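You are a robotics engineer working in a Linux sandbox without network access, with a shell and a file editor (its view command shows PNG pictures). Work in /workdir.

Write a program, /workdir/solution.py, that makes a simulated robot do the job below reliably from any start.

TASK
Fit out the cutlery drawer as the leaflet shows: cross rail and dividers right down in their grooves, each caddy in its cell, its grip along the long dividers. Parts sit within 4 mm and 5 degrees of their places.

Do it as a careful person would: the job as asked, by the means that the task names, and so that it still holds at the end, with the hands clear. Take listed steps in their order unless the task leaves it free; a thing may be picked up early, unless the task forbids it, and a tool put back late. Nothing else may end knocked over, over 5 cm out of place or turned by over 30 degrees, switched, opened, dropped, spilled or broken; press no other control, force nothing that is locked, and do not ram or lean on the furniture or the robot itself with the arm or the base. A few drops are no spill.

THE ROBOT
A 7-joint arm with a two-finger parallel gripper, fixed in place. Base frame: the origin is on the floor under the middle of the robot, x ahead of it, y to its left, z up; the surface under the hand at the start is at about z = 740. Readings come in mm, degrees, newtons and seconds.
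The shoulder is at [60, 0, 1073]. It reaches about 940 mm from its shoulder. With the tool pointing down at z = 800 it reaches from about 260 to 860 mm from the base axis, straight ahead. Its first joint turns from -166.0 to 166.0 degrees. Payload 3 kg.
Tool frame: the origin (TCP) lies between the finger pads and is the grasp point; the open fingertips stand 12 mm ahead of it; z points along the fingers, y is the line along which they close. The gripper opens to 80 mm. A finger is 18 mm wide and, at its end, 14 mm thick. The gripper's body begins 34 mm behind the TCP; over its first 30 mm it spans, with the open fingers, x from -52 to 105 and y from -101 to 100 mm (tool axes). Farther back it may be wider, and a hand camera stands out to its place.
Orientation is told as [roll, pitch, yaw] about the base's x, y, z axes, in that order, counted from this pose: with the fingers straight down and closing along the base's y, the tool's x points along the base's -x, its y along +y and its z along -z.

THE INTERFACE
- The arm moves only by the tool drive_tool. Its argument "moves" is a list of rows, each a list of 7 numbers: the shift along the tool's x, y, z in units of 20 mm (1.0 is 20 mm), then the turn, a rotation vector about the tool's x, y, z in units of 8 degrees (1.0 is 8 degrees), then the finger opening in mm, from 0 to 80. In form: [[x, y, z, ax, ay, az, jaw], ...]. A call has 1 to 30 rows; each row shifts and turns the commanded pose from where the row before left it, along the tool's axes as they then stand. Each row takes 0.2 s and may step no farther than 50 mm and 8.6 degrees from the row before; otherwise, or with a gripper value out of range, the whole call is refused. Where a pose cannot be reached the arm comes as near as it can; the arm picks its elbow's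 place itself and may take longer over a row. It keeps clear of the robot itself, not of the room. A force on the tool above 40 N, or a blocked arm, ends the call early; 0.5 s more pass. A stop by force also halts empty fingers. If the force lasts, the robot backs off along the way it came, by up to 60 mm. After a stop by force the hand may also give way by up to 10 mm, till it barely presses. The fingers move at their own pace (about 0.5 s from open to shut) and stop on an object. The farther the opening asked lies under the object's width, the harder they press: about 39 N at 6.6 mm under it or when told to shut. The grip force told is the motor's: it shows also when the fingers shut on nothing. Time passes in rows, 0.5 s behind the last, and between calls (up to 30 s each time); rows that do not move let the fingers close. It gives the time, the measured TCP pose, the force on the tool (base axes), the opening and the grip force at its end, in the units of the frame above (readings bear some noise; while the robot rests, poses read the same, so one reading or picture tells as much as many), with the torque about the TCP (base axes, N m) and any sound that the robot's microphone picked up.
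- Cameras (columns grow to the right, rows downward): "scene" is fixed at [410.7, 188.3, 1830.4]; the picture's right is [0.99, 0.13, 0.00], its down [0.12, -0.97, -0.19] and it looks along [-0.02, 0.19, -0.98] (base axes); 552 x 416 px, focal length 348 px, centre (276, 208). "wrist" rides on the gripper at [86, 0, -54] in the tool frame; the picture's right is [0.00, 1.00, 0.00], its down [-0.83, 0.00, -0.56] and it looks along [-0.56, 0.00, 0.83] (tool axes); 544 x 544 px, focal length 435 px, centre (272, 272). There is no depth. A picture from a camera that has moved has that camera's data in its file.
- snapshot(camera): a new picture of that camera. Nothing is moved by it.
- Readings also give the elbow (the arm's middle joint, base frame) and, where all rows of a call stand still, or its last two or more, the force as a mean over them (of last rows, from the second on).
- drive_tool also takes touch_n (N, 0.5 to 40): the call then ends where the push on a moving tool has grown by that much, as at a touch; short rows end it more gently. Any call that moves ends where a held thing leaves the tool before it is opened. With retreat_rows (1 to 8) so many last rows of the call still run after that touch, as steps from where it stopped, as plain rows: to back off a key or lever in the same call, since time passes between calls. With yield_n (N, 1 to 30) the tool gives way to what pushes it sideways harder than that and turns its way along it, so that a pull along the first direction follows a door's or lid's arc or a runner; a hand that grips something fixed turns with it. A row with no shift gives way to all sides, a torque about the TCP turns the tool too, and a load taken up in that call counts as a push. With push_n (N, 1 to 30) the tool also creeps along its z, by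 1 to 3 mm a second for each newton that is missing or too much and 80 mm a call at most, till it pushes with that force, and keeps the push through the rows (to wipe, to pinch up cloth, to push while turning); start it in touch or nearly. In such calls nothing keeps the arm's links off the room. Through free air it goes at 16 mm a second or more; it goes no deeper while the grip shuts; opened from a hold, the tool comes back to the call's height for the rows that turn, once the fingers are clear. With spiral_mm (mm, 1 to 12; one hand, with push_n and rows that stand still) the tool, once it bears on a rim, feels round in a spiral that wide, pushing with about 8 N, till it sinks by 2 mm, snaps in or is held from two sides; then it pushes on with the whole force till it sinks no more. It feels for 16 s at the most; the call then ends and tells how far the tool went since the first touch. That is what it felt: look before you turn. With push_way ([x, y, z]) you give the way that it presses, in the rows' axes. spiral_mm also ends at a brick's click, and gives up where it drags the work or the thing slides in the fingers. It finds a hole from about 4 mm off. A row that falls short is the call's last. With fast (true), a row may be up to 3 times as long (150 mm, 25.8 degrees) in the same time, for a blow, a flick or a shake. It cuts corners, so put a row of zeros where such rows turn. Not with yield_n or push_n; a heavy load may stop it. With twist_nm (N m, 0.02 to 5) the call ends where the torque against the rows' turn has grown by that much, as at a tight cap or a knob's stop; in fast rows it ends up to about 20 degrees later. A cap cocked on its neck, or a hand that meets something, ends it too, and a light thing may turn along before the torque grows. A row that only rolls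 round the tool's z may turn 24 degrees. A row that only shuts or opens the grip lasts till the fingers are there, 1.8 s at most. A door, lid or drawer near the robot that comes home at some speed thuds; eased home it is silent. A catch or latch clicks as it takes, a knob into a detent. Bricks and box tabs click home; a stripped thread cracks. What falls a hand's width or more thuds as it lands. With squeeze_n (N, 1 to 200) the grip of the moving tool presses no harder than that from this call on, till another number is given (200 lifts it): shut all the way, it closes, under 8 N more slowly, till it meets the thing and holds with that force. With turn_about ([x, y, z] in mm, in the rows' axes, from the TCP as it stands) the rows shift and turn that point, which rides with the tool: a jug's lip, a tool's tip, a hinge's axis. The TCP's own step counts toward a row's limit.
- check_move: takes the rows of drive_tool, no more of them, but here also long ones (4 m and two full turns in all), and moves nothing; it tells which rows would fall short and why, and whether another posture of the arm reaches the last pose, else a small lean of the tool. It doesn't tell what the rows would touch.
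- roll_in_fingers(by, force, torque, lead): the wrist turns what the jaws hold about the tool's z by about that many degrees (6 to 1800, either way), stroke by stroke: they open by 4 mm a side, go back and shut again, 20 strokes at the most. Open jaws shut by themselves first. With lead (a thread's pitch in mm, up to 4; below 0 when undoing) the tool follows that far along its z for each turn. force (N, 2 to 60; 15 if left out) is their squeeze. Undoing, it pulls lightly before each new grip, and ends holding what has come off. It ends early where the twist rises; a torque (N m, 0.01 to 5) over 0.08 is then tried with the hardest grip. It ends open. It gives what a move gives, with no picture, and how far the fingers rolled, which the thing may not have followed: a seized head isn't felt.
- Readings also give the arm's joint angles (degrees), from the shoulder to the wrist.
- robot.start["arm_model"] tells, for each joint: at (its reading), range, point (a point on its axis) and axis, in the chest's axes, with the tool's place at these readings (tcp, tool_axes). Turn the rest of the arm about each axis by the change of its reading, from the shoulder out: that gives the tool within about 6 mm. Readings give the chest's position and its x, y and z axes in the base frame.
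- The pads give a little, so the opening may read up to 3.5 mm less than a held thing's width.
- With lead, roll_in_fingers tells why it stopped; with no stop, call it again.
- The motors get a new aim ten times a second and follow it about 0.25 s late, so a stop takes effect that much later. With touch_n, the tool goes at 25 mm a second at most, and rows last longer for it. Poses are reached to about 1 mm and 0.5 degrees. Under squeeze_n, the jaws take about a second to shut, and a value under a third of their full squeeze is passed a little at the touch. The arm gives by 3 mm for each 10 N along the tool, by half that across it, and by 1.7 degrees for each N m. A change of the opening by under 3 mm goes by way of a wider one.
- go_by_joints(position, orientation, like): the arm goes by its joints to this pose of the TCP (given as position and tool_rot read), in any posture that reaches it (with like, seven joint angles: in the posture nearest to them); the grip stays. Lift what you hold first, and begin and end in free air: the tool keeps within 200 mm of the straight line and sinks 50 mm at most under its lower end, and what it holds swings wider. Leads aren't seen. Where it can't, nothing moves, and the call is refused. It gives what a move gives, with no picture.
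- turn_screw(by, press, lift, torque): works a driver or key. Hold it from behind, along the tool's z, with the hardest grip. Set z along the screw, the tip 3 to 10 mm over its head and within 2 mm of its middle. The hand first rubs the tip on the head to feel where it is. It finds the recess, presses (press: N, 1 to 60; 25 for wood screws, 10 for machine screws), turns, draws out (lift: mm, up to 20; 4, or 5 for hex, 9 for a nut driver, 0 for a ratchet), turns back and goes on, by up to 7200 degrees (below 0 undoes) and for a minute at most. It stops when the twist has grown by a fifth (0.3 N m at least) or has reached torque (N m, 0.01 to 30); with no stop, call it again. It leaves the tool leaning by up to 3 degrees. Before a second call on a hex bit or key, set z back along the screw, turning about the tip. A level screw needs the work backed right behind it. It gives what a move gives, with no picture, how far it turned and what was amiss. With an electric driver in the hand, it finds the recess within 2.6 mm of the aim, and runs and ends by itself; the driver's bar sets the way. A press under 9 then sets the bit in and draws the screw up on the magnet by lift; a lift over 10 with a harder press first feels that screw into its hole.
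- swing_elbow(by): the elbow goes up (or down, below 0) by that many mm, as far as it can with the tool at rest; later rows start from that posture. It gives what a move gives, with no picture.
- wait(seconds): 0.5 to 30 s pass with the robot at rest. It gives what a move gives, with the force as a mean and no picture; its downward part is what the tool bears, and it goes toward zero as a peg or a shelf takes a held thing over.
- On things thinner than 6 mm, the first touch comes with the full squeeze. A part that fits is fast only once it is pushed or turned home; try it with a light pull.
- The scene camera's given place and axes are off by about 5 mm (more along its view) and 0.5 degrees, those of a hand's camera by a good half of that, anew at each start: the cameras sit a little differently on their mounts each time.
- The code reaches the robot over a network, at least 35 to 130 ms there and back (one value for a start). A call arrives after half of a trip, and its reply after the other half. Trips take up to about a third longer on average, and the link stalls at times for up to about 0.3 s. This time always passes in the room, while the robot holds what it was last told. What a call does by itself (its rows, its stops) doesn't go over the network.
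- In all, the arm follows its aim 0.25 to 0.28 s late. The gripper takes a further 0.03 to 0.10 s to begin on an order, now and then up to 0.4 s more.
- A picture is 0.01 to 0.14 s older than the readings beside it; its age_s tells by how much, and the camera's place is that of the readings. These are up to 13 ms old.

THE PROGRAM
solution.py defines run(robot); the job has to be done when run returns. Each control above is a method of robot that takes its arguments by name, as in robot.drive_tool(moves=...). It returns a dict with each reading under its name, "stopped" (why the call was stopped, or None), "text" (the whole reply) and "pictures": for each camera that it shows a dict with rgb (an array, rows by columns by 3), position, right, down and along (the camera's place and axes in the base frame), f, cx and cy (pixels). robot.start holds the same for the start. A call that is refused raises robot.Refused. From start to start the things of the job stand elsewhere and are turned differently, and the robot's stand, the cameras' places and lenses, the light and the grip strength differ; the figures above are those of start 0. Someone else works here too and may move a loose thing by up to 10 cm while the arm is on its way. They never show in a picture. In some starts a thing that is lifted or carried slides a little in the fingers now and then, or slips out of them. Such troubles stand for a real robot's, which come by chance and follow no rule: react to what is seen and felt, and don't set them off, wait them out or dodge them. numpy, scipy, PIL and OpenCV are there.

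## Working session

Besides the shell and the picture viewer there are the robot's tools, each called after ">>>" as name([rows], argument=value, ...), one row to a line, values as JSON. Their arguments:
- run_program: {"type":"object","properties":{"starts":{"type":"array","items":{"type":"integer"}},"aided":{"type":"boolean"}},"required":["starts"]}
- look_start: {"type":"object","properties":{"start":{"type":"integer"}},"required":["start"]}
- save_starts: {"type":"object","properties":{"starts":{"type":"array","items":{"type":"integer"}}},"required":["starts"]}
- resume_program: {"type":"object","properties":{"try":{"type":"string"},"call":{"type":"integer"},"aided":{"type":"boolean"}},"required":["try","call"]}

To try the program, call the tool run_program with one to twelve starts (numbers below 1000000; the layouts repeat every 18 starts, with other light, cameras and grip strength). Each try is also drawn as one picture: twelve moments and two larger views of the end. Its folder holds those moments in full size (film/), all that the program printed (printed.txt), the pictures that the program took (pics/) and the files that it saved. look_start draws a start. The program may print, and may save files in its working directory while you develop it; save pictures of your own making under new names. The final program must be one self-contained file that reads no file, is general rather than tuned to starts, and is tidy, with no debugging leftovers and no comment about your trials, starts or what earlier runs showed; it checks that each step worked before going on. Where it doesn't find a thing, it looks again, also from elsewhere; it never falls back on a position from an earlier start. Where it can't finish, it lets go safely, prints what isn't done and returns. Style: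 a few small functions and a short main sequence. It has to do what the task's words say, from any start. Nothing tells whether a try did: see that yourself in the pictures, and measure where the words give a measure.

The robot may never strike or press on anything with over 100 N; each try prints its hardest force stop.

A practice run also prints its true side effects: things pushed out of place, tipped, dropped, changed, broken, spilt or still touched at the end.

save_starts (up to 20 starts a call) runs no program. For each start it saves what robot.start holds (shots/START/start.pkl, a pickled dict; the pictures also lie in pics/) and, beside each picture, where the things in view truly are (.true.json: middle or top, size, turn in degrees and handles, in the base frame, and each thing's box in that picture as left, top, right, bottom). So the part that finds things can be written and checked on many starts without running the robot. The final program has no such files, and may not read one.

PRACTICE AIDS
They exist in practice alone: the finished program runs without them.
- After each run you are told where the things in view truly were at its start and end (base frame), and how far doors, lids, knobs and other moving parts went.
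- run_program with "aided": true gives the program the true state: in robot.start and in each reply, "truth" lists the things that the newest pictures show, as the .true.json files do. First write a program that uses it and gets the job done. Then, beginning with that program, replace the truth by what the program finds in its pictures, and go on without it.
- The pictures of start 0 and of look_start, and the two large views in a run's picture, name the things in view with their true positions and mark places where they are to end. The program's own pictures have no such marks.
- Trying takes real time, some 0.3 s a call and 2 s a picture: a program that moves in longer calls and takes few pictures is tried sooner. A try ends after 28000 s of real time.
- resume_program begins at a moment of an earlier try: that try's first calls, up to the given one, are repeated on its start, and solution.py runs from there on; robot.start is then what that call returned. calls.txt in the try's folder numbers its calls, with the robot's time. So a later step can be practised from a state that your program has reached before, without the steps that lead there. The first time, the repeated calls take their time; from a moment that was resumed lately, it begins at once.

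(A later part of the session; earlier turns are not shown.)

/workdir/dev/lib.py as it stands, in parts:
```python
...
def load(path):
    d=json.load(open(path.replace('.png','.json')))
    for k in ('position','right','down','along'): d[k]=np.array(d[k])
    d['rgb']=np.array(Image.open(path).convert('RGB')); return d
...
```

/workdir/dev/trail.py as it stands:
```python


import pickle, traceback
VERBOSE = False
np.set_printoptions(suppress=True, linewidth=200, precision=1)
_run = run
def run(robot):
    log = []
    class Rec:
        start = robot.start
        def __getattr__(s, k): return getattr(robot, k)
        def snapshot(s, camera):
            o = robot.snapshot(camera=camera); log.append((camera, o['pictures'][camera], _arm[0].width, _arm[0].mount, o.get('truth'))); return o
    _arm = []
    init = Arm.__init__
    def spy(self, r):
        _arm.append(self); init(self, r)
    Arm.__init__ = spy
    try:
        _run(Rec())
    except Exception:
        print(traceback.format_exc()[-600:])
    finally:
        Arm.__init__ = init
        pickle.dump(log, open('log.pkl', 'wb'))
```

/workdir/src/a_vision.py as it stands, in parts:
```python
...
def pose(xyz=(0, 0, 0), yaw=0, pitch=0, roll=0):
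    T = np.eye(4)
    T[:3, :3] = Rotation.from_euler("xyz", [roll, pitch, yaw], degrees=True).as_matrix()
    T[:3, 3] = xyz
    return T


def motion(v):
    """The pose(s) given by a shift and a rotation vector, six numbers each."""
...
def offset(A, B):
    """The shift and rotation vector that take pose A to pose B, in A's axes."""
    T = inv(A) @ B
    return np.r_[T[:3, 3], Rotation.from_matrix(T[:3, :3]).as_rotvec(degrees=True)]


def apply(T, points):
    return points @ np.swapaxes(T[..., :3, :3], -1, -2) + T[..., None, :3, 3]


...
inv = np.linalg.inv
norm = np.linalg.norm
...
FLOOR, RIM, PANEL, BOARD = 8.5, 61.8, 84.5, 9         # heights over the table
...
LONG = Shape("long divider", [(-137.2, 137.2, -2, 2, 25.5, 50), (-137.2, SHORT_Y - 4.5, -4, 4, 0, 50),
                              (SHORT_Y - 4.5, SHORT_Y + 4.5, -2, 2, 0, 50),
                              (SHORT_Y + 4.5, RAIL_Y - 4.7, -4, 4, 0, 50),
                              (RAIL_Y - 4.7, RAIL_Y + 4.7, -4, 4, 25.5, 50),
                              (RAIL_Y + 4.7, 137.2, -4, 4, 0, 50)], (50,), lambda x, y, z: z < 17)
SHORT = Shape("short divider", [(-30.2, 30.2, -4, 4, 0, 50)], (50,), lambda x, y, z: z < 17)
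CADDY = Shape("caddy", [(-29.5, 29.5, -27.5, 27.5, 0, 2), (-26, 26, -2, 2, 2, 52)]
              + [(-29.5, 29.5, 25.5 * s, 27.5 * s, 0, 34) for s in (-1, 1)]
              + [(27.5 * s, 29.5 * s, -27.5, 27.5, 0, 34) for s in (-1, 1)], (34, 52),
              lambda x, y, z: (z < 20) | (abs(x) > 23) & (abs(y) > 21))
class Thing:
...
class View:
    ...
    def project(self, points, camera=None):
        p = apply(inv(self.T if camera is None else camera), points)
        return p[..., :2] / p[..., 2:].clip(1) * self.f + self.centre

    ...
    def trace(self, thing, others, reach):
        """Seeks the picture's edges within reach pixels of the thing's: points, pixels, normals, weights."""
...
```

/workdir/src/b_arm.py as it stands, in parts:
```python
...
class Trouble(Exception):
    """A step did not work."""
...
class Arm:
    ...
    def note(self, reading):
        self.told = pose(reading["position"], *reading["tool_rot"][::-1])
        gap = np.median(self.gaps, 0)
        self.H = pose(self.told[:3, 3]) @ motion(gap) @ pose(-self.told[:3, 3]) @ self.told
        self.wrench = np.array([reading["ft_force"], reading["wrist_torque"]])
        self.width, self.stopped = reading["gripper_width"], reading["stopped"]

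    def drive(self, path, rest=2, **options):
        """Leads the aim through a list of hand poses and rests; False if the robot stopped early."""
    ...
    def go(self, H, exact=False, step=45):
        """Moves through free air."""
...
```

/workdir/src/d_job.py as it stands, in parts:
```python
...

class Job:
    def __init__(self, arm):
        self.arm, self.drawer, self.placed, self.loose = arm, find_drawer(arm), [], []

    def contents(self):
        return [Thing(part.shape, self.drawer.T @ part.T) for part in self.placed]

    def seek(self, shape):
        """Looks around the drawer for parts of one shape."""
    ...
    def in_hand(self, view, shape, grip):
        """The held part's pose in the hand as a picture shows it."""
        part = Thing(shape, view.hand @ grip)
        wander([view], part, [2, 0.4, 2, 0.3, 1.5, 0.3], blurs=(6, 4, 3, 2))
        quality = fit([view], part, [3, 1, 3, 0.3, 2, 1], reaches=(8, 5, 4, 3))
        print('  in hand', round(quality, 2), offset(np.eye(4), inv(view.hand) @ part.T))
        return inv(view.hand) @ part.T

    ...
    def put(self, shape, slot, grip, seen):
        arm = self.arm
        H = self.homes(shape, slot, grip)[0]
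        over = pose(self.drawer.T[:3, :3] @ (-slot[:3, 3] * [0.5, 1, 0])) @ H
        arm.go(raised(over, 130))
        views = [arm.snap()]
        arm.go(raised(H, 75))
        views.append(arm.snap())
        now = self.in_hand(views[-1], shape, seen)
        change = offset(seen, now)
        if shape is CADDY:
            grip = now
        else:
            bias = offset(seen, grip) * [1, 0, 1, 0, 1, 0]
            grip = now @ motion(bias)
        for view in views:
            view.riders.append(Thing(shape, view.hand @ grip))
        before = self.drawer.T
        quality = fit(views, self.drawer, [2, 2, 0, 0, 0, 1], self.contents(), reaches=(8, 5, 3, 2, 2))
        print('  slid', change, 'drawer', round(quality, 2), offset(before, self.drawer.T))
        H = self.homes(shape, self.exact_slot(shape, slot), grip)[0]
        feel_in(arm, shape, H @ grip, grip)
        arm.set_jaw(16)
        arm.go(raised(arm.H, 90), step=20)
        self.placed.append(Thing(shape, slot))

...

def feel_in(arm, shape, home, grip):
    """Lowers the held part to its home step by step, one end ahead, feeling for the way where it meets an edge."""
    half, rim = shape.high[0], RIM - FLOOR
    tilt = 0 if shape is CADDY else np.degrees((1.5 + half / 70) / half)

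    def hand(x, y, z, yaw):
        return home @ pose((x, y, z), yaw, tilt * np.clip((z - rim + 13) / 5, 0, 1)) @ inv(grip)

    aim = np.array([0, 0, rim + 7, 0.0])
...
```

View /workdir/runs/011_start4/film.png

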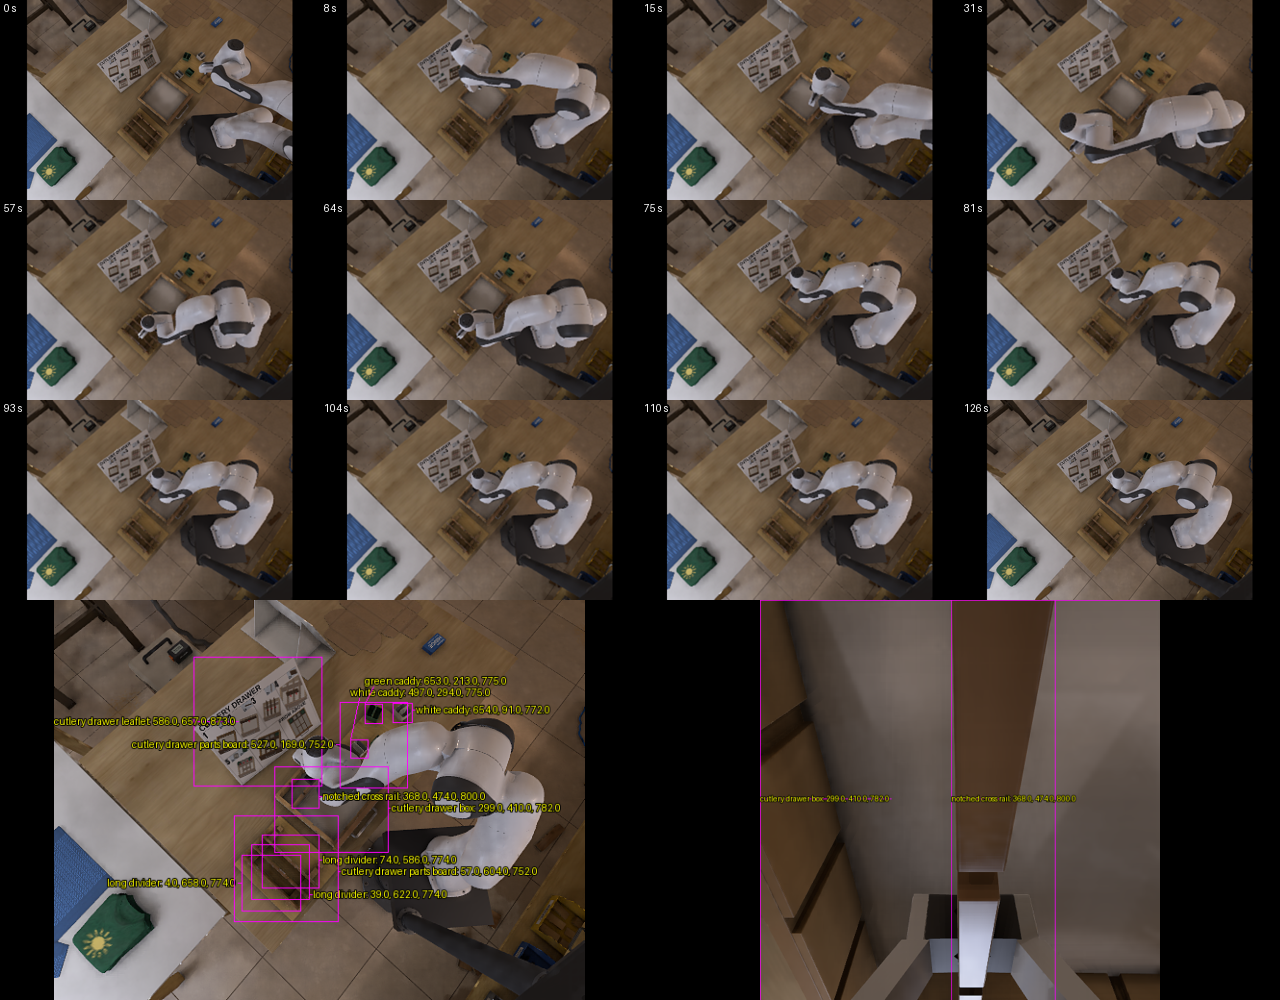

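```bash
cd /workdir; for r in 004 005 006; do echo == $r; cat runs/${r}_start4/solution.py | head -40; cut -c1-140 runs/${r}_start4/printed.txt | head -48; done
```

```text
== 004
import numpy as np, pickle
from scipy.spatial.transform import Rotation as Rot
R0=np.diag([-1.,1,-1])
def rot_of(rpy): return Rot.from_euler('xyz',rpy,degrees=True).as_matrix()@R0
class Arm:
    def __init__(s,robot):
        s.r=robot; s.take(robot.start); s.jaw=80
    def take(s,o):
        s.o=o; s.p=np.array(o['position']); s.R=rot_of(o['tool_rot']); return o
    def go(s,p,R,jaw=None,step=45,**kw):
        if jaw is not None: s.jaw=jaw
        rv=Rot.from_matrix(s.R.T@R).as_rotvec()
        n=int(max(1,np.ceil(np.linalg.norm(p-s.p)/step),np.ceil(np.degrees(np.linalg.norm(rv))/8)))
        rows=[];Rk=s.R
        for k in range(n):
            rows.append([*(Rk.T@(p-s.p)/n/20),*(np.degrees(rv)/n/8),s.jaw])
            Rk=Rk@Rot.from_rotvec(rv/n).as_matrix()
        o=s.take(s.r.drive_tool(moves=[[float(v) for v in r] for r in rows],**kw))
        print('go',np.round(p,1),'->',o['position'],o['tool_rot'],o['stopped'],list(o['pictures']) if 'pictures' in o else None)
        return o
CAM=np.array([86,0,-54.]);
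def look(arm,target,yaw,dist,elev):
    # camera looks at target from dist with elevation elev
    pitch=elev-55.8
    R=Rot.from_euler('z',yaw,degrees=True).as_matrix()@Rot.from_euler('y',pitch,degrees=True).as_matrix()@R0
    al=R@np.array([-0.562,0,0.827])
    c=np.array(target)-al*dist
    arm.go(c-R@CAM,R)
    o=arm.take(arm.r.wait(seconds=0.5)); print('  settled',o['position'],o['tool_rot'])
    o=arm.r.snapshot(camera='wrist'); print('  snap',o.get('position'),o.get('tool_rot'))
    return o
def run(robot):
    arm=Arm(robot)
    T={}
    for t in robot.start['truth']['things'] if isinstance(robot.start['truth'],dict) else robot.start['truth']:
        T.setdefault(t['name'],[]).append(t)
    D=np.array(T['cutlery drawer box'][0]['centre'])
    u=np.array([.707,.707,0]); v=np.array([-.707,.707,0])
    o=look(arm,D+u*290+[0,0,60],45,380,45)
    print(o['text']); print(o.keys())
go [ 380.9  491.9 1073.7] -> [381.2, 491.7, 1074.3] [-0.2, -10.7, 45.1] None []
  settled [381.5, 491.2, 1074.4] [-0.1, -10.8, 45.0]
  snap None None
taken
dict_keys(['stopped', 'text', 'taken', 'truth', 'pictures'])
go [ 381.4  591.4 1003. ] -> [379.4, 592.9, 1001.9] [-0.1, -10.8, 45.0] None []
  settled [379.0, 593.0, 1000.9] [0.0, -10.9, 45.0]
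  snap None None
go [ 480.4  492.4 1003. ] -> [481.7, 493.4, 1001.9] [0.2, -10.9, 45.0] None []
  settled [481.8, 493.6, 1002.0] [0.0, -10.9, 44.9]
  snap None None
go [ 292.2  403.2 1071.7] -> [293.0, 401.9, 1073.6] [0.1, 24.1, 45.3] None []
  settled [293.4, 401.8, 1073.6] [0.2, 24.5, 45.4]
  snap None None
go [ 229.2  340.2 1001.3] -> [228.8, 340.4, 1003.2] [0.1, 0.1, 44.8] None []
  settled [228.1, 340.2, 1003.5] [0.0, 0.0, 44.9]
  snap None None
go [  65.9  592.7 1014.4] -> [66.3, 593.6, 1011.9] [-0.3, 24.4, 44.8] None []
  settled [66.6, 592.3, 1012.2] [0.0, 24.3, 44.9]
  snap None None
go [ 80.8 512.7 968.4] -> [81.3, 513.0, 969.4] [-0.1, 0.1, 100.0] None []
  settled [81.3, 513.0, 969.5] [0.0, 0.1, 99.9]
  snap None None
go [ 299.   283.3 1042.7] -> [299.3, 283.6, 1043.6] [0.2, 0.1, 90.2] None []
  settled [299.0, 284.1, 1043.5] [0.0, 0.3, 90.1]
  snap None None
go [ 523.3  162.7 1014.4] -> [521.6, 162.2, 1012.3] [0.2, 24.2, 44.9] None []
  settled [521.1, 162.5, 1012.2] [0.1, 24.1, 45.1]
  snap None None
go [428.8  83.8 885.5] -> [430.6, 83.0, 888.4] [-0.2, 0.4, 19.8] None []
  settled [430.8, 82.9, 888.6] [-0.2, 0.4, 19.8]
  snap None None
go [486.6 197.1 886.5] -> [486.1, 200.4, 888.4] [-0.2, 0.1, 20.1] None []
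  settled [485.8, 199.9, 888.3] [-0.1, -0.1, 20.2]
  snap None None
== 005
import numpy as np, pickle
from scipy.spatial.transform import Rotation as Rot
R0=np.diag([-1.,1,-1])
def rot_of(rpy): return Rot.from_euler('xyz',rpy,degrees=True).as_matrix()@R0
class Arm:
    def __init__(s,robot):
        s.r=robot; s.take(robot.start); s.jaw=80; s.cp=s.p.copy(); s.cR=s.R.copy()
    def take(s,o):
        s.o=o; s.p=np.array(o['position']); s.R=rot_of(o['tool_rot']); return o
    def go(s,p,R,jaw=None,step=45,still=0,**kw):
        if jaw is not None: s.jaw=jaw
        rv=Rot.from_matrix(s.cR.T@R).as_rotvec()
        n=int(max(1,np.ceil(np.linalg.norm(p-s.cp)/step),np.ceil(np.degrees(np.linalg.norm(rv))/8)))
        rows=[];Rk=s.cR
        for k in range(n):
            rows.append([*(Rk.T@(p-s.cp)/n/20),*(np.degrees(rv)/n/8),s.jaw])
            Rk=Rk@Rot.from_rotvec(rv/n).as_matrix()
        rows+=[[0]*6+[s.jaw]]*still
        for i in range(0,len(rows),30):
            o=s.take(s.r.drive_tool(moves=[[float(v) for v in r] for r in rows[i:i+30]],**kw))
        s.cp,s.cR=p,R
        print('go',np.round(p,1),'err',np.round(s.p-p,1),np.round(np.degrees(Rot.from_matrix(s.R@R.T).as_rotvec()),2),o['stopped'],o['ft_force'])
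        return o
CAM=np.array([86,0,-54.]);
LOG=[]
def look(arm,target,yaw,dist,elev,roll=0):
    pitch=elev-55.8
    R=Rot.from_euler('z',yaw,degrees=True).as_matrix()@Rot.from_euler('y',pitch,degrees=True).as_matrix()@R0
    al=R@np.array([-0.562,0,0.827])
    c=np.array(target)-al*dist
    arm.go(c-R@CAM,R,still=3)
    o=arm.r.snapshot(camera='wrist'); c=o['pictures']['wrist']
    A=np.array([c['right'],c['down'],c['along']]).T
    print('   cam in tool',np.round(arm.R.T@(c['position']-arm.p),2),np.round((arm.R.T@A).ravel(),4))
    LOG.append((c,arm.p,arm.R))
    return o
def run(robot):
    arm=Arm(robot)
    T={}
    for t in robot.start['truth']['things'] if isinstance(robot.start['truth'],dict) else robot.start['truth']:
go [ 324.2  435.2 1071.4] err [ 0.8  0.1 -0.4] [ 0.11  0.26 -0.05] None [0.3, -0.3, 0.1]
   cam in tool [ 86.08  -0.62 -54.56] [ 1.000e-04 -8.275e-01 -5.615e-01  1.000e+00  1.600e-03 -1.900e-03
  2.600e-03 -5.615e-01  8.275e-01]
go [ 324.2  435.2 1071.4] err [ 0.8  0.1 -0.3] [0.05 0.19 0.  ] None [0.4, -0.4, 0.9]
go [ 324.2  435.2 1071.4] err [ 0.8  0.1 -0.4] [0.05 0.19 0.  ] None [0.1, 0.5, -0.7]
go [ 324.2  435.2 1071.4] err [ 0.8  0.1 -0.4] [0.05 0.19 0.  ] None [0.6, -0.2, -0.9]
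go [ 324.5  435.2 1071.4] err [ 0.5  0.1 -0.4] [0.05 0.19 0.  ] None [-0.4, 0.4, -0.2]
go [ 324.8  435.2 1071.4] err [ 0.2  0.1 -0.4] [0.05 0.19 0.  ] None [0.7, -0.9, 0.3]
go [ 325.1  435.2 1071.4] err [-0.1  0.1 -0.4] [0.05 0.19 0.  ] None [0.5, -0.4, 0.3]
go [ 325.4  435.2 1071.4] err [-0.4  0.1 -0.4] [0.05 0.19 0.  ] None [0.0, 0.0, 0.4]
go [ 325.7  435.2 1071.4] err [-0.7  0.1 -0.4] [0.05 0.19 0.  ] None [1.0, 0.0, 0.6]
go [ 326.   435.2 1071.4] err [-0.3  0.  -0.5] [0.05 0.19 0.  ] None [0.0, -0.1, -0.3]
go [ 326.   435.2 1071.4] err [-0.3  0.  -0.5] [ 0.05  0.19 -0.15] None [-0.9, -0.3, 0.2]
go [ 326.   435.2 1071.4] err [-0.3  0.  -0.5] [ 0.05  0.19 -0.3 ] None [0.1, -0.3, 0.7]
go [ 326.   435.2 1071.4] err [-0.3  0.1 -0.5] [0.05 0.19 0.05] None [-0.2, -0.2, 0.5]
go [ 326.   435.2 1071.4] err [-0.3  0.1 -0.5] [ 0.05  0.19 -0.1 ] None [-0.5, 0.6, 0.0]
go [ 326.   435.2 1071.4] err [-0.3  0.1 -0.5] [ 0.05  0.19 -0.25] None [-0.1, 0.2, -0.2]
go [ 326.   435.2 1071.4] err [-0.3  0.1 -0.5] [0.05 0.19 0.1 ] None [0.2, -1.2, 0.3]
go [ 337.8  399.5 1069.7] err [-0.6 -0.9 -0.8] [-0.13  0.13 -0.07] None [0.7, 0.8, -0.4]
   cam in tool [ 86.95  -0.66 -54.01] [ 4.000e-04 -8.275e-01 -5.615e-01  1.000e+00 -4.000e-04  1.400e-03
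 -1.200e-03 -5.616e-01  8.275e-01]
go [ 313.1  389.3 1069.7] err [-0.3  0.7 -0.5] [ 0.   -0.09  0.13] None [0.2, 0.4, 0.2]
   cam in tool [ 86.62  -0.58 -54.12] [ 1.100e-03 -8.275e-01 -5.616e-01  1.000e+00  1.300e-03 -1.000e-04
  8.000e-04 -5.616e-01  8.275e-01]
go [ 278.3  424.1 1069.7] err [0.3 1.  0.1] [ 0.09  0.1  -0.03] None [-1.3, 1.2, -0.1]
   cam in tool [ 8.58e+01 -1.00e-02 -5.44e+01] [-3.000e-04 -8.269e-01 -5.625e-01  1.000e+00  9.000e-04 -1.700e-03
  1.900e-03 -5.625e-01  8.269e-01]
go [ 288.5  448.8 1069.7] err [ 0.4  0.8 -0.7] [-0.13  0.13  0.17] None [-0.1, -0.5, -0.8]
   cam in tool [ 8.591e+01  6.000e-02 -5.448e+01] [ 1.100e-03 -8.260e-01 -5.638e-01  1.000e+00  1.100e-03  4.000e-04
  4.000e-04 -5.638e-01  8.259e-01]
go [ 313.1  459.  1069.7] err [-0.6 -0.1  0.2] [ 0.   -0.19  0.13] None [0.2, -0.3, 0.7]
   cam in tool [ 85.83   0.21 -54.61] [ 1.100e-03 -8.260e-01 -5.636e-01  1.000e+00  4.000e-04  1.100e-03
 -8.000e-04 -5.636e-01  8.260e-01]
go [ 337.8  448.8 1069.7] err [-19.2   8.    0.4] [ 0.05 -0.13 34.77] None [-0.6, -0.2, 0.4]
   cam in tool [ 85.98   0.42 -54.44] [ 8.000e-04 -8.264e-01 -5.631e-01  1.000e+00  2.000e-04  1.200e-03
 -8.000e-04 -5.632e-01  8.263e-01]
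go [255.2 482.1 976.4] err [-23.7 -45.   -0.4] [ 0.14  0.27 34.6 ] None [0.3, 0.6, 0.0]
   cam in tool [ 85.63  -0.28 -54.35] [ 8.0000e-04 -8.2600e-01 -5.6360e-01  1.0001e+00  1.4000e-03 -6.0000e-04
  1.3000e-03 -5.6350e-01  8.2600e-01]
go [255.2 366.2 976.4] err [ 41.9 -24.3   0.1] [ 0.14  0.04 34.8 ] None [0.4, 0.0, 0.1]
   cam in tool [ 86.37  -0.39 -54.65] [ 5.000e-04 -8.278e-01 -5.611e-01  1.000e+00  7.000e-04 -3.000e-04
  6.000e-04 -5.611e-01  8.278e-01]
go [371.1 366.2 976.4] err [22.2 41.7 -0.1] [-0.04  0.14 34.5 ] None [0.8, -0.3, -0.1]
   cam in tool [ 87.06   0.15 -54.55] [ 8.000e-04 -8.270e-01 -5.623e-01  1.000e+00 -3.000e-04  1.700e-03
 -1.700e-03 -5.622e-01  8.270e-01]
go [111.2 548.8 990.9] err [ -35.8 -138.    -0.5] [ 0.23 -0.   34.81] None [0.4, -0.1, -0.8]
   cam in tool [ 8.687e+01  6.000e-02 -5.443e+01] [ 5.000e-04 -8.272e-01 -5.619e-01  1.000e+00 -6.000e-04  1.600e-03
 -1.700e-03 -5.620e-01  8.271e-01]
== 006
import numpy as np, pickle
from scipy.spatial.transform import Rotation as Rot
R0=np.diag([-1.,1,-1])
def rot_of(rpy): return Rot.from_euler('xyz',rpy,degrees=True).as_matrix()@R0
class Arm:
    def __init__(s,robot):
        s.r=robot; s.take(robot.start); s.jaw=80; s.cp=s.p.copy(); s.cR=s.R.copy()
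    def take(s,o):
        s.o=o; s.p=np.array(o['position']); s.R=rot_of(o['tool_rot']); return o
    def go(s,p,R,jaw=None,step=45,still=0,**kw):
        if jaw is not None: s.jaw=jaw
        rv=Rot.from_matrix(s.cR.T@R).as_rotvec()
        n=int(max(1,np.ceil(np.linalg.norm(p-s.cp)/step),np.ceil(np.degrees(np.linalg.norm(rv))/8)))
        rows=[];Rk=s.cR
        for k in range(n):
            rows.append([*(Rk.T@(p-s.cp)/n/20),*(np.degrees(rv)/n/8),s.jaw])
            Rk=Rk@Rot.from_rotvec(rv/n).as_matrix()
        rows+=[[0]*6+[s.jaw]]*still
        for i in range(0,len(rows),30):
            o=s.take(s.r.drive_tool(moves=[[float(v) for v in r] for r in rows[i:i+30]],**kw))
        s.cp,s.cR=p,R
        print('go',np.round(p,1),'err',np.round(s.p-p,1),np.round(np.degrees(Rot.from_matrix(s.R@R.T).as_rotvec()),2),o['stopped'],o['ft_force'])
        return o
CAM=np.array([86,0,-54.]);
LOG=[]
def look(arm,target,yaw,dist,elev,roll=0):
    pitch=elev-55.8
    R=Rot.from_euler('z',yaw,degrees=True).as_matrix()@Rot.from_euler('y',pitch,degrees=True).as_matrix()@R0
    al=R@np.array([-0.562,0,0.827])
    c=np.array(target)-al*dist
    arm.go(c-R@CAM,R,still=3)
    o=arm.r.snapshot(camera='wrist'); c=o['pictures']['wrist']
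    A=np.array([c['right'],c['down'],c['along']]).T
    print('   cam in tool',np.round(arm.R.T@(c['position']-arm.p),2),np.round((arm.R.T@A).ravel(),4))
    LOG.append((c,arm.p,arm.R))
    return o
def run(robot):
    arm=Arm(robot)
    T={}
    for t in robot.start['truth']['things'] if isinstance(robot.start['truth'],dict) else robot.start['truth']:
go [351.3 462.3 893.5] err [ 0.7 -0.6 -0.1] [ 0.14  0.14 -0.2 ] None [0.3, -0.3, 0.1]
   cam in tool [ 86.03  -0.53 -54.4 ] [ 9.000e-04 -8.270e-01 -5.621e-01  1.000e+00  2.100e-03 -1.400e-03
  2.300e-03 -5.622e-01  8.270e-01]
go [351.1 462.5 893.5] err [0.1 0.1 0.1] [ 0.07  0.07 -0.2 ] None [-0.4, 0.0, -0.2]
go [350.9 462.7 893.5] err [ 0.3 -0.1  0.1] [ 0.07  0.07 -0.2 ] None [0.0, 0.6, -0.2]
go [350.7 462.9 893.5] err [ 0.5 -0.3  0.1] [ 0.07  0.07 -0.2 ] None [0.1, -0.4, 0.4]
go [350.5 463.2 893.5] err [-0.1  0.6 -0.3] [ 0.07  0.07 -0.2 ] None [0.3, -0.7, -0.4]
go [350.2 463.4 893.5] err [ 0.2  0.5 -0.3] [ 0.07  0.07 -0.2 ] None [0.0, 0.4, -0.5]
go [350.  463.6 893.5] err [ 0.4  0.3 -0.3] [ 0.07  0.07 -0.2 ] None [0.0, 0.6, -0.5]
go [349.8 463.8 893.5] err [-0.6  0.   0. ] [ 0.07  0.07 -0.2 ] None [-0.1, -0.3, 0.0]
go [349.6 464.  893.5] err [-0.4 -0.2 -0.1] [ 0.07  0.07 -0.2 ] None [0.0, -0.3, -0.4]
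go [349.8 463.8 893.5] err [-0.6  0.  -0.1] [ 0.07  0.07 -0.2 ] None [0.5, -0.3, -0.2]
go [350.  463.6 893.5] err [ 0.3  0.1 -0.1] [ 0.07  0.07 -0.2 ] None [-0.1, -0.6, 1.2]
go [350.2 463.4 893.5] err [ 0.1  0.4 -0.1] [ 0.07  0.07 -0.2 ] None [0.0, 0.0, -0.3]
go [350.5 463.2 893.5] err [-0.2  0.6 -0.1] [ 0.07  0.07 -0.2 ] None [0.2, -1.2, 0.3]
go [350.7 462.9 893.5] err [-0.8 -0.3  0. ] [ 0.07  0.07 -0.2 ] None [-0.4, 0.1, 0.0]
go [350.9 462.7 893.5] err [-1. -0.  0.] [ 0.07  0.07 -0.2 ] None [0.2, 0.7, -1.2]
go [351.1 462.5 893.5] err [ 0.2  0.1 -0.5] [ 0.07  0.07 -0.2 ] None [0.0, -0.7, 0.0]
go [351.3 462.3 893.5] err [-0.   0.3 -0.5] [ 0.07  0.07 -0.2 ] None [-0.5, 0.4, 0.1]
go [351.3 462.3 893.5] err [-0.   0.3 -0.5] [0.07 0.07 0.15] None [-0.1, -0.8, 0.3]
go [351.3 462.3 893.5] err [-0.   0.3 -0.5] [ 0.07  0.07 -0.  ] None [-0.8, -0.4, -0.3]
go [351.3 462.3 893.5] err [-1.2  0.3 -0.3] [ 0.07  0.07 -0.15] None [-0.7, -0.8, -0.5]
go [351.3 462.3 893.5] err [-1.1  0.3 -0.3] [ 0.07  0.07 -0.3 ] None [0.1, 1.2, -0.3]
go [351.3 462.3 893.5] err [ 0.1  0.5 -0.3] [0.07 0.07 0.05] None [-0.5, -0.2, 0.3]
go [351.3 462.3 893.5] err [ 0.2  0.5 -0.3] [0.07 0.07 0.2 ] None [0.4, -0.9, -0.8]
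go [351.3 462.3 893.5] err [-0.2 -0.8 -0.5] [ 0.07  0.07 -0.15] None [-0.1, -0.5, -0.8]
go [351.3 462.3 893.5] err [-0.2 -0.8 -0.5] [ 0.07  0.07 -0.  ] None [-0.2, 0.8, -0.6]
go [351.3 462.3 893.5] err [-0.2 -0.8 -0.5] [0.07 0.07 0.15] None [-0.3, -0.3, 0.0]
go [351.3 462.3 893.5] err [-0.2 -0.8 -0.5] [0.07 0.07 0.3 ] None [-0.1, 0.2, -0.2]
go [351.3 462.3 898.5] err [-0.2 -0.6  0.1] [ 0.14 -0.   -0.2 ] None [0.4, -0.2, -0.2]
go [351.3 462.3 893.5] err [ 0.1  0.2 -0.8] [ 0.07  0.07 -0.2 ] None [0.0, -0.2, 1.0]
go [351.3 462.3 898.5] err [-0.   0.3 -0.9] [ 0.14 -0.   -0.2 ] None [0.0, 0.5, 0.2]
go [351.3 462.3 893.5] err [-0.   0.3 -0.2] [ 0.07  0.07 -0.2 ] None [0.3, 0.3, -0.5]
```

```bash
cd /workdir; cat > solution.py <<'E'
import numpy as np
np.set_printoptions(suppress=True,linewidth=200,precision=3)
def run(robot):
    o=robot.drive_tool(moves=[[0,0,.05,0,0,0,0]]+[[0]*7]*4); print(o['text']); print([k for k in o])
    for name,f in (('rows5',lambda:robot.drive_tool(moves=[[0,0,0.01,0,0,0,0]]+[[0]*7]*5)),('wait1',lambda:robot.wait(seconds=1))):
        R=[f() for _ in range(12)]
        for k in R[0]:
            if 'force' in k or 'torque' in k:
                try: print(name,k,np.mean([r[k] for r in R],0),np.std([r[k] for r in R],0))
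                except Exception as e: print(k,R[0][k])
    print(R[0]['text'])
E
```

```text
(no output)
```

>>> resume_program(try="011_start4", call=38, aided=true)

```text
start 4: the program ran to its end; ended at 123 s after 25 calls; force stops 0; side effects: cd rail is still touched; picture: runs/012_start4/film.png
truly, at the start (base frame, mm): cutlery drawer box middle [299.0, 410.0, 782.0], turned -44.0 degrees; notched cross rail middle [109.0, 551.0, 774.0], turned 44.0 degrees; long divider middle [4.0, 658.0, 774.0], turned 44.0 degrees; long divider middle [39.0, 622.0, 774.0], turned 44.0 degrees; long divider middle [74.0, 586.0, 774.0], turned 44.0 degrees; short divider middle [425.0, 121.0, 774.0], turned 46.0 degrees; short divider middle [483.0, 66.0, 774.0], turned 46.0 degrees; green caddy middle [511.0, 206.0, 775.0], turned 135.0 degrees; white caddy middle [654.0, 91.0, 772.0], turned 36.0 degrees; white caddy middle [497.0, 294.0, 775.0], turned -50.0 degrees; green caddy middle [653.0, 213.0, 775.0], turned 62.0 degrees; cutlery drawer parts board middle [527.0, 169.0, 752.0], turned -44.0 degrees
truly, at the end (base frame, mm): cutlery drawer box middle [299.0, 410.0, 782.0], turned -44.0 degrees; notched cross rail middle [366.0, 476.0, 816.0], turned 136.0 degrees; long divider middle [4.0, 658.0, 774.0], turned 44.0 degrees; long divider middle [39.0, 622.0, 774.0], turned 44.0 degrees; long divider middle [74.0, 586.0, 774.0], turned 44.0 degrees; green caddy middle [511.0, 206.0, 775.0], turned 135.0 degrees; white caddy middle [654.0, 91.0, 772.0], turned 36.0 degrees; white caddy middle [497.0, 294.0, 775.0], turned -50.0 degrees; green caddy middle [653.0, 213.0, 775.0], turned 62.0 degrees; cutlery drawer leaflet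 middle [586.0, 657.0, 873.0], turned -53.0 degrees; cutlery drawer parts board middle [527.0, 169.0, 752.0], turned -44.0 degrees; cutlery drawer parts board middle [57.0, 604.0, 752.0], turned -46.0 degrees
time: 81.8
position: [376.7, 464.3, 836.9]
tool_rot: [-0.6, 2.8, 135.8]
ft_force: [-0.8, 1.0, 3.2]
mean force: [-0.96, 0.71, 2.8]
wrist_torque: [-0.26, -0.27, 0.04]
gripper_width: 7.7
grip_force: 35.0
joint angles: [46.6, 24.2, 9.1, 124.5, -12.5, 32.0, -70.3]
elbow: [187.5, 158.1, 1328.3]
joints allow a turn about the tool's z of: [240.0, -170.0]
chest position: [-0.2, -0.2, 1073.0]
chest axes: [[1.0, 0.0, 0.0001], [0.0, 1.0, 0.0], [-0.0001, 0.0, 1.0]]
['stopped', 'text', 'time', 'position', 'tool_rot', 'ft_force', 'mean force', 'wrist_torque', 'gripper_width', 'grip_force', 'joint angles', 'elbow', "joints allow a turn about the tool's z of", 'chest position', 'chest axes', 'truth', 'pictures']
rows5 ft_force [-0.067 -0.183  2.292] [0.51  0.607 0.566]
rows5 mean force [-0.302  0.299  2.204] [0.304 0.423 0.465]
rows5 wrist_torque [-0.221 -0.207 -0.003] [0.028 0.04  0.031]
rows5 grip_force 34.90833333333333 0.2984915781428726
wait1 ft_force [ 1.267 -1.275  1.65 ] [0.473 0.423 0.646]
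wait1 mean force [ 1.319 -1.402  1.919] [0.327 0.224 0.227]
wait1 wrist_torque [-0.189 -0.18  -0.035] [0.025 0.017 0.027]
wait1 grip_force 34.95 0.4010403138505328
time: 105.1
position: [377.0, 464.2, 834.1]
tool_rot: [-0.6, 2.6, 135.7]
ft_force: [0.5, -1.0, 1.5]
mean force: [0.37, -0.95, 2.28]
wrist_torque: [-0.2, -0.17, -0.04]
gripper_width: 7.7
grip_force: 35.3
joint angles: [46.5, 24.6, 9.1, 124.4, -12.4, 31.7, -70.3]
elbow: [193.0, 157.2, 1326.7]
chest position: [-0.1, -0.3, 1073.0]
chest axes: [[1.0, 0.0, 0.0], [0.0, 1.0, 0.0001], [0.0, -0.0001, 1.0]]
```

```bash
cd /workdir; python3 - <<'E'
s=open('src/b_arm.py').read()
s=s.replace('''        self.wrench = np.array([reading["ft_force"], reading["wrist_torque"]])''','''        self.wrench = np.array([reading.get("mean force", reading["ft_force"]), reading["wrist_torque"]])''')
open('src/b_arm.py','w').write(s)
s=open('src/d_job.py').read()
old=s[s.index('def feel_in('):s.index('def run(')]
s=s.replace(old,'')
s=s.replace("feel_in(arm, shape, H @ grip, grip)","Seating(arm, shape, H @ grip, grip).run()")
old=s[s.index("        now = self.in_hand(views[-1]"):s.index("        for view in views:\n            view.riders")]
s=s.replace(old,'''        now = self.in_hand(views[-1], shape, seen)
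        change = offset(seen, now)
        shift = marks(views[-1], shape, seen)
        print('  marks', shift)
        if shape is CADDY:
            grip = now
        else:
            bias = offset(seen, grip) * [1, 0, 1, 0, 1, 0]
            grip = (seen if shift < 2.5 else now) @ motion(bias)
''')
s=s.replace('''class Job:''','''def marks(view, shape, grip):
    """How many pixels the cross edges of a held part lie off their places."""
    part = Thing(shape, view.hand @ grip)
    points, uv, normal, weight = view.trace(part, (), 8)
    across = (abs(normal[:, 1]) > 0.95) & (points[:, 2] > shape.high[2] - 0.1)
    miss = ((view.project(apply(part.T, points)) - uv) * normal).sum(1)
    print('   ', points[across, 0], (miss * normal[:, 1])[across], weight[across])
    return np.median(np.where(weight > 0, abs(miss), 8)[across]) if across.any() else 8


class Job:''')
open('src/d_job.py','w').write(s)
E
cat > src/c_seat.py <<'E'


# ---------------------------------------------------------------- putting a part in by feel

class Seating:
    """Lowers a held part into its home. Places and loads are told for the two ends of its foot."""

    def __init__(self, arm, shape, home, grip):
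        self.arm, self.shape, self.home, self.grip, self.half = arm, shape, home, grip, shape.high[0]
        self.rim = 50 if shape is SHORT else RIM - FLOOR
        self.margin = 2 + self.half / 70
        self.want, self.trim = np.array([[0, 0, self.rim + self.margin + 2]] * 2), np.zeros((2, 3))

    def hand(self):
        a, b = self.want + self.trim
        _, yaw, rise = np.degrees((b - a) / (2 * self.half))
        return self.home @ pose((a + b) / 2, yaw, -rise) @ inv(self.grip)

    def step(self):
        """Goes to the wanted place, feels the loads, and gives way to those from the side."""
        arm, corners = self.arm, np.array([[-self.half, 0, 0], [self.half, 0, 0]])
        arm.drive([self.hand()], rest=4, touch_n=20)
        T = inv(self.home) @ arm.H @ self.grip
        self.at = apply(T, corners) - corners
        force, torque = (arm.wrench - self.free) @ self.home[:3, :3]
        torque = 1000 * torque + np.cross(apply(inv(self.home), arm.H[None, :3, 3])[0] - T[:3, 3], force)
        self.load = force / 2 + np.outer([-1, 1], [0, torque[2], -torque[1]]) / (2 * max(self.half, 100))
        self.side = np.c_[[force[0]] * 2, self.load[:, 1]] * [abs(force[0]) > 1.5, abs(self.load[:, 1]).max() > 0.9]
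        if VERBOSE:
            print('     want', self.want.ravel(), 'at', self.at.ravel(), 'load', self.load.ravel(), arm.stopped or '')
        miss = (self.want - self.at)[:, :2]
        miss[:, 0] = miss[:, 0].mean()
        self.want[:, :2] += (self.side * [0.15, 0.3]).clip(-0.7, 0.7)
        if not self.side.any() and self.load[:, 2].sum() < 1:
            self.trim[:, :2] += 0.6 * miss * (abs(miss).max(0) > 0.55)

    def sink(self, ends, depth, edges=()):
        """Lowers the given ends to a height; False where they meet something before."""
        for _ in range(40):
            height = self.want[ends, 2].max()
            if height <= depth and not self.side.any():
                return True
            below = max((edge + self.margin for edge in edges if edge - self.margin - 2 < height), default=height)
            if norm(self.side) < 3:
                self.want[ends, 2] = max(depth, height - np.clip(height - below, 1.5, 8))
            self.step()
            if self.load[ends, 2].max() > 1.2 + 0.5 * norm(self.side) + 0.6 * (self.half < 50):
                return False
            if height <= depth:
                return True
        return False

    def work_in(self, ends, depth, edges=()):
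        """Lowers the given ends; where they meet an edge, lifts them and tries a little beside."""
        start = self.want.copy()
        away = (0 in ends) - (1 in ends)
        for count, (along, across) in enumerate(TRIALS):
            if self.sink(ends, depth, edges) or self.at[:, 2].max() < 2.5:
                print('   ', ends, 'in after', count)
                return
            if away:
                depth = min(depth, self.at[ends[0], 2] - self.margin)
            self.want[ends, 2] += 3.5
            self.step()
            self.want[:, 0] = start[:, 0] + along if not away else np.clip(self.want[:, 0] + 0.5 * away, -2.5, 2.5)
            self.want[ends, 1] = start[ends, 1] + across
            self.step()
        raise Trouble(f"the {self.shape.name} won't go in")

    def run(self):
        self.arm.go(self.hand())
        self.arm.drive([], rest=6)
        self.free = self.arm.wrench
        self.step()
        self.step()
        if self.shape is not CADDY:
            for end, away in ((0, 1), (1, -1)):
                self.want[:, 0] = away * 0.3 * self.half / 100
                self.work_in([end], self.rim - self.margin - 1.5)
        self.want[:, 0] = self.want[:, 0] / 2
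        self.work_in([0, 1], -2, {LONG: [24.7, 0], CADDY: [self.rim, 50, 0]}.get(self.shape, [0]))
        self.want[:, 2] -= 1.5
        self.step()
        print('    seated', self.at.ravel(), self.load.ravel())


TRIALS = [(along, across * size) for size in (0.7, 1.0, 1.5, 2.0)
          for along, across in ((0, 1), (0, -1), (size, 0), (-size, 0), (size, -1), (-size, 1))]
E
cat src/*.py dev/trail.py | sed 's/^VERBOSE = False/VERBOSE = True/' > solution.py; python3 -c "import solution"
```

```text
(no output)
```

>>> run_program(starts=[4], aided=true)

```text
start 4: the program ran to its end; ended at 504 s after 292 calls; force stops 0; side effects: none; picture: runs/013_start4/film.png
truly, at the start (base frame, mm): cutlery drawer box middle [299.0, 410.0, 782.0], turned -44.0 degrees; notched cross rail middle [109.0, 551.0, 774.0], turned 44.0 degrees; long divider middle [4.0, 658.0, 774.0], turned 44.0 degrees; long divider middle [39.0, 622.0, 774.0], turned 44.0 degrees; long divider middle [74.0, 586.0, 774.0], turned 44.0 degrees; short divider middle [425.0, 121.0, 774.0], turned 46.0 degrees; short divider middle [483.0, 66.0, 774.0], turned 46.0 degrees; green caddy middle [511.0, 206.0, 775.0], turned 135.0 degrees; white caddy middle [654.0, 91.0, 772.0], turned 36.0 degrees; white caddy middle [497.0, 294.0, 775.0], turned -50.0 degrees; green caddy middle [653.0, 213.0, 775.0], turned 62.0 degrees; cutlery drawer parts board middle [527.0, 169.0, 752.0], turned -44.0 degrees
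truly, at the end (base frame, mm): cutlery drawer box middle [299.0, 410.0, 782.0], turned -44.0 degrees; notched cross rail middle [364.0, 477.0, 773.0], turned 136.0 degrees; long divider middle [364.0, 382.0, 773.0], turned 46.0 degrees; long divider middle [269.0, 474.0, 773.0], turned 46.0 degrees; long divider middle [316.0, 427.0, 773.0], turned 46.0 degrees; short divider middle [425.0, 121.0, 774.0], turned 46.0 degrees; short divider middle [266.0, 422.0, 773.0], turned 135.0 degrees; white caddy middle [654.0, 91.0, 772.0], turned 36.0 degrees; white caddy middle [497.0, 294.0, 775.0], turned -50.0 degrees; green caddy middle [653.0, 213.0, 775.0], turned 62.0 degrees; cutlery drawer parts board middle [527.0, 169.0, 752.0], turned -44.0 degrees; cutlery drawer leaflet middle [586.0, 657.0, 873.0], turned -53.0 degrees; cutlery drawer parts board middle [57.0, 604.0, 752.0], turned -46.0 degrees
  0.3 45.8  1.5 -0.3 52.9] at [ 0.7  0.5 47.   0.3  0.  54. ] load [ 0.5 -0.1  0.4  0.5  0.  -0.1] 
     want [ 1.5  0.3 45.8  1.5 -0.3 51.4] at [ 1.6  0.2 46.5  1.4 -0.3 52. ] load [-0.1 -0.1 -0.1 -0.1  0.1 -0.1] 
     want [ 1.5  0.3 45.8  1.5 -0.3 49.9] at [ 1.8  0.2 46.4  1.7 -0.3 50.4] load [-0.   0.1  0.1 -0.  -0.3 -0.1] 
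     want [ 1.5  0.3 45.8  1.5 -0.3 48.4] at [ 2.2  0.3 46.4  2.1 -0.1 48.9] load [ 0.   0.2  0.1  0.  -0.1 -0.1] 
     want [ 1.5  0.3 45.8  1.5 -0.3 46.9] at [ 1.   0.1 46.6  1.  -0.4 47.7] load [ 0.1 -0.  -0.   0.1  0.2 -0.3] 
     want [ 1.5  0.3 45.8  1.5 -0.3 46.1] at [ 2.2  0.3 46.9  2.2 -0.1 47.3] load [-0.   0.3 -0.1 -0.   0.  -0.3] 
    [1] in after 0
     want [ 0.8  0.3 38.1  0.8 -0.3 38.1] at [ 1.3  0.1 38.   1.3 -0.4 38.4] load [ 0.1  0.  -0.1  0.1 -0.3 -0.2] 
     want [ 0.8  0.3 30.1  0.8 -0.3 30.1] at [ 0.9 -0.4 29.8  0.9 -0.9 30.2] load [ 0.3 -0.   0.2  0.3 -0.1 -0.3] 
     want [ 0.8  0.3 22.1  0.8 -0.3 22.1] at [ 0.8  0.1 21.2  0.8 -0.4 21.6] load [ 0.7 -0.7  0.4  0.7 -0.6 -0.3] 
     want [ 0.8  0.3 14.1  0.8 -0.3 14.1] at [ 1.   0.3 13.8  1.  -0.1 14.2] load [ 0.2 -0.4 -0.1  0.2  0.  -0.2] 
     want [ 0.8  0.3  6.1  0.8 -0.3  6.1] at [ 0.7  0.   7.   0.7 -0.4  7.4] load [ 0.7 -1.3  0.2  0.7 -0.8  0.2] 
     want [ 0.8 -0.   2.4  0.8 -0.5  2.4] at [ 0.7  0.1  3.3  0.7 -0.3  3.7] load [ 0.2 -0.7 -0.   0.2 -0.2 -0.2] 
     want [ 0.8 -0.   0.9  0.8 -0.5  0.9] at [ 0.8  0.2  1.9  0.8 -0.3  2.3] load [-0.1 -0.  -0.1 -0.1 -0.2 -0.1] 
     want [ 0.8 -0.  -0.6  0.8 -0.5 -0.6] at [ 0.8  0.1  0.6  0.8 -0.3  1. ] load [ 0.1 -0.1  0.   0.1 -0.2 -0.2] 
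     want [ 0.8 -0.  -2.   0.8 -0.5 -2. ] at [ 0.9  0.2 -0.3  0.9 -0.3  0.1] load [-0.1 -0.2  0.1 -0.1 -0.3 -0.1] 
    [0, 1] in after 0
     want [ 0.8 -0.  -3.5  0.8 -0.5 -3.5] at [ 0.9 -0.6 -1.6  0.9 -1.1 -1. ] load [ 0.8  0.4  0.3  0.8 -0.2  0.6] 
    seated [ 0.9 -0.6 -1.6  0.9 -1.1 -1. ] [ 0.8  0.4  0.3  0.8 -0.2  0.6]
  inspect drawer 0.8 [-0.3 -0.   0.   0.   0.   0.1]
     long divider 0.88 [ 0.3 -0.9  7.3] [-269.6    1.    -0. ]
     long divider 0.87 [-65.8   0.9   8.4] [90.1 -0.1  0.2]
     long divider 0.79 [66.3  0.5 10.3] [89.8 -0.9  0.2]
     short divider 0.86 [-32.5 -39.7   8. ] [-0.2  0.8 -0.1]
Traceback (most recent call last):
  File "solution.py", line 740, in run
    _run(Rec())
    ~~~~^^^^^^^
  File "solution.py", line 714, in run
    part = min(job.loose, key=lambda part: norm(middle(part) - SHOULDER))
ValueError: min() iterable argument is empty
```

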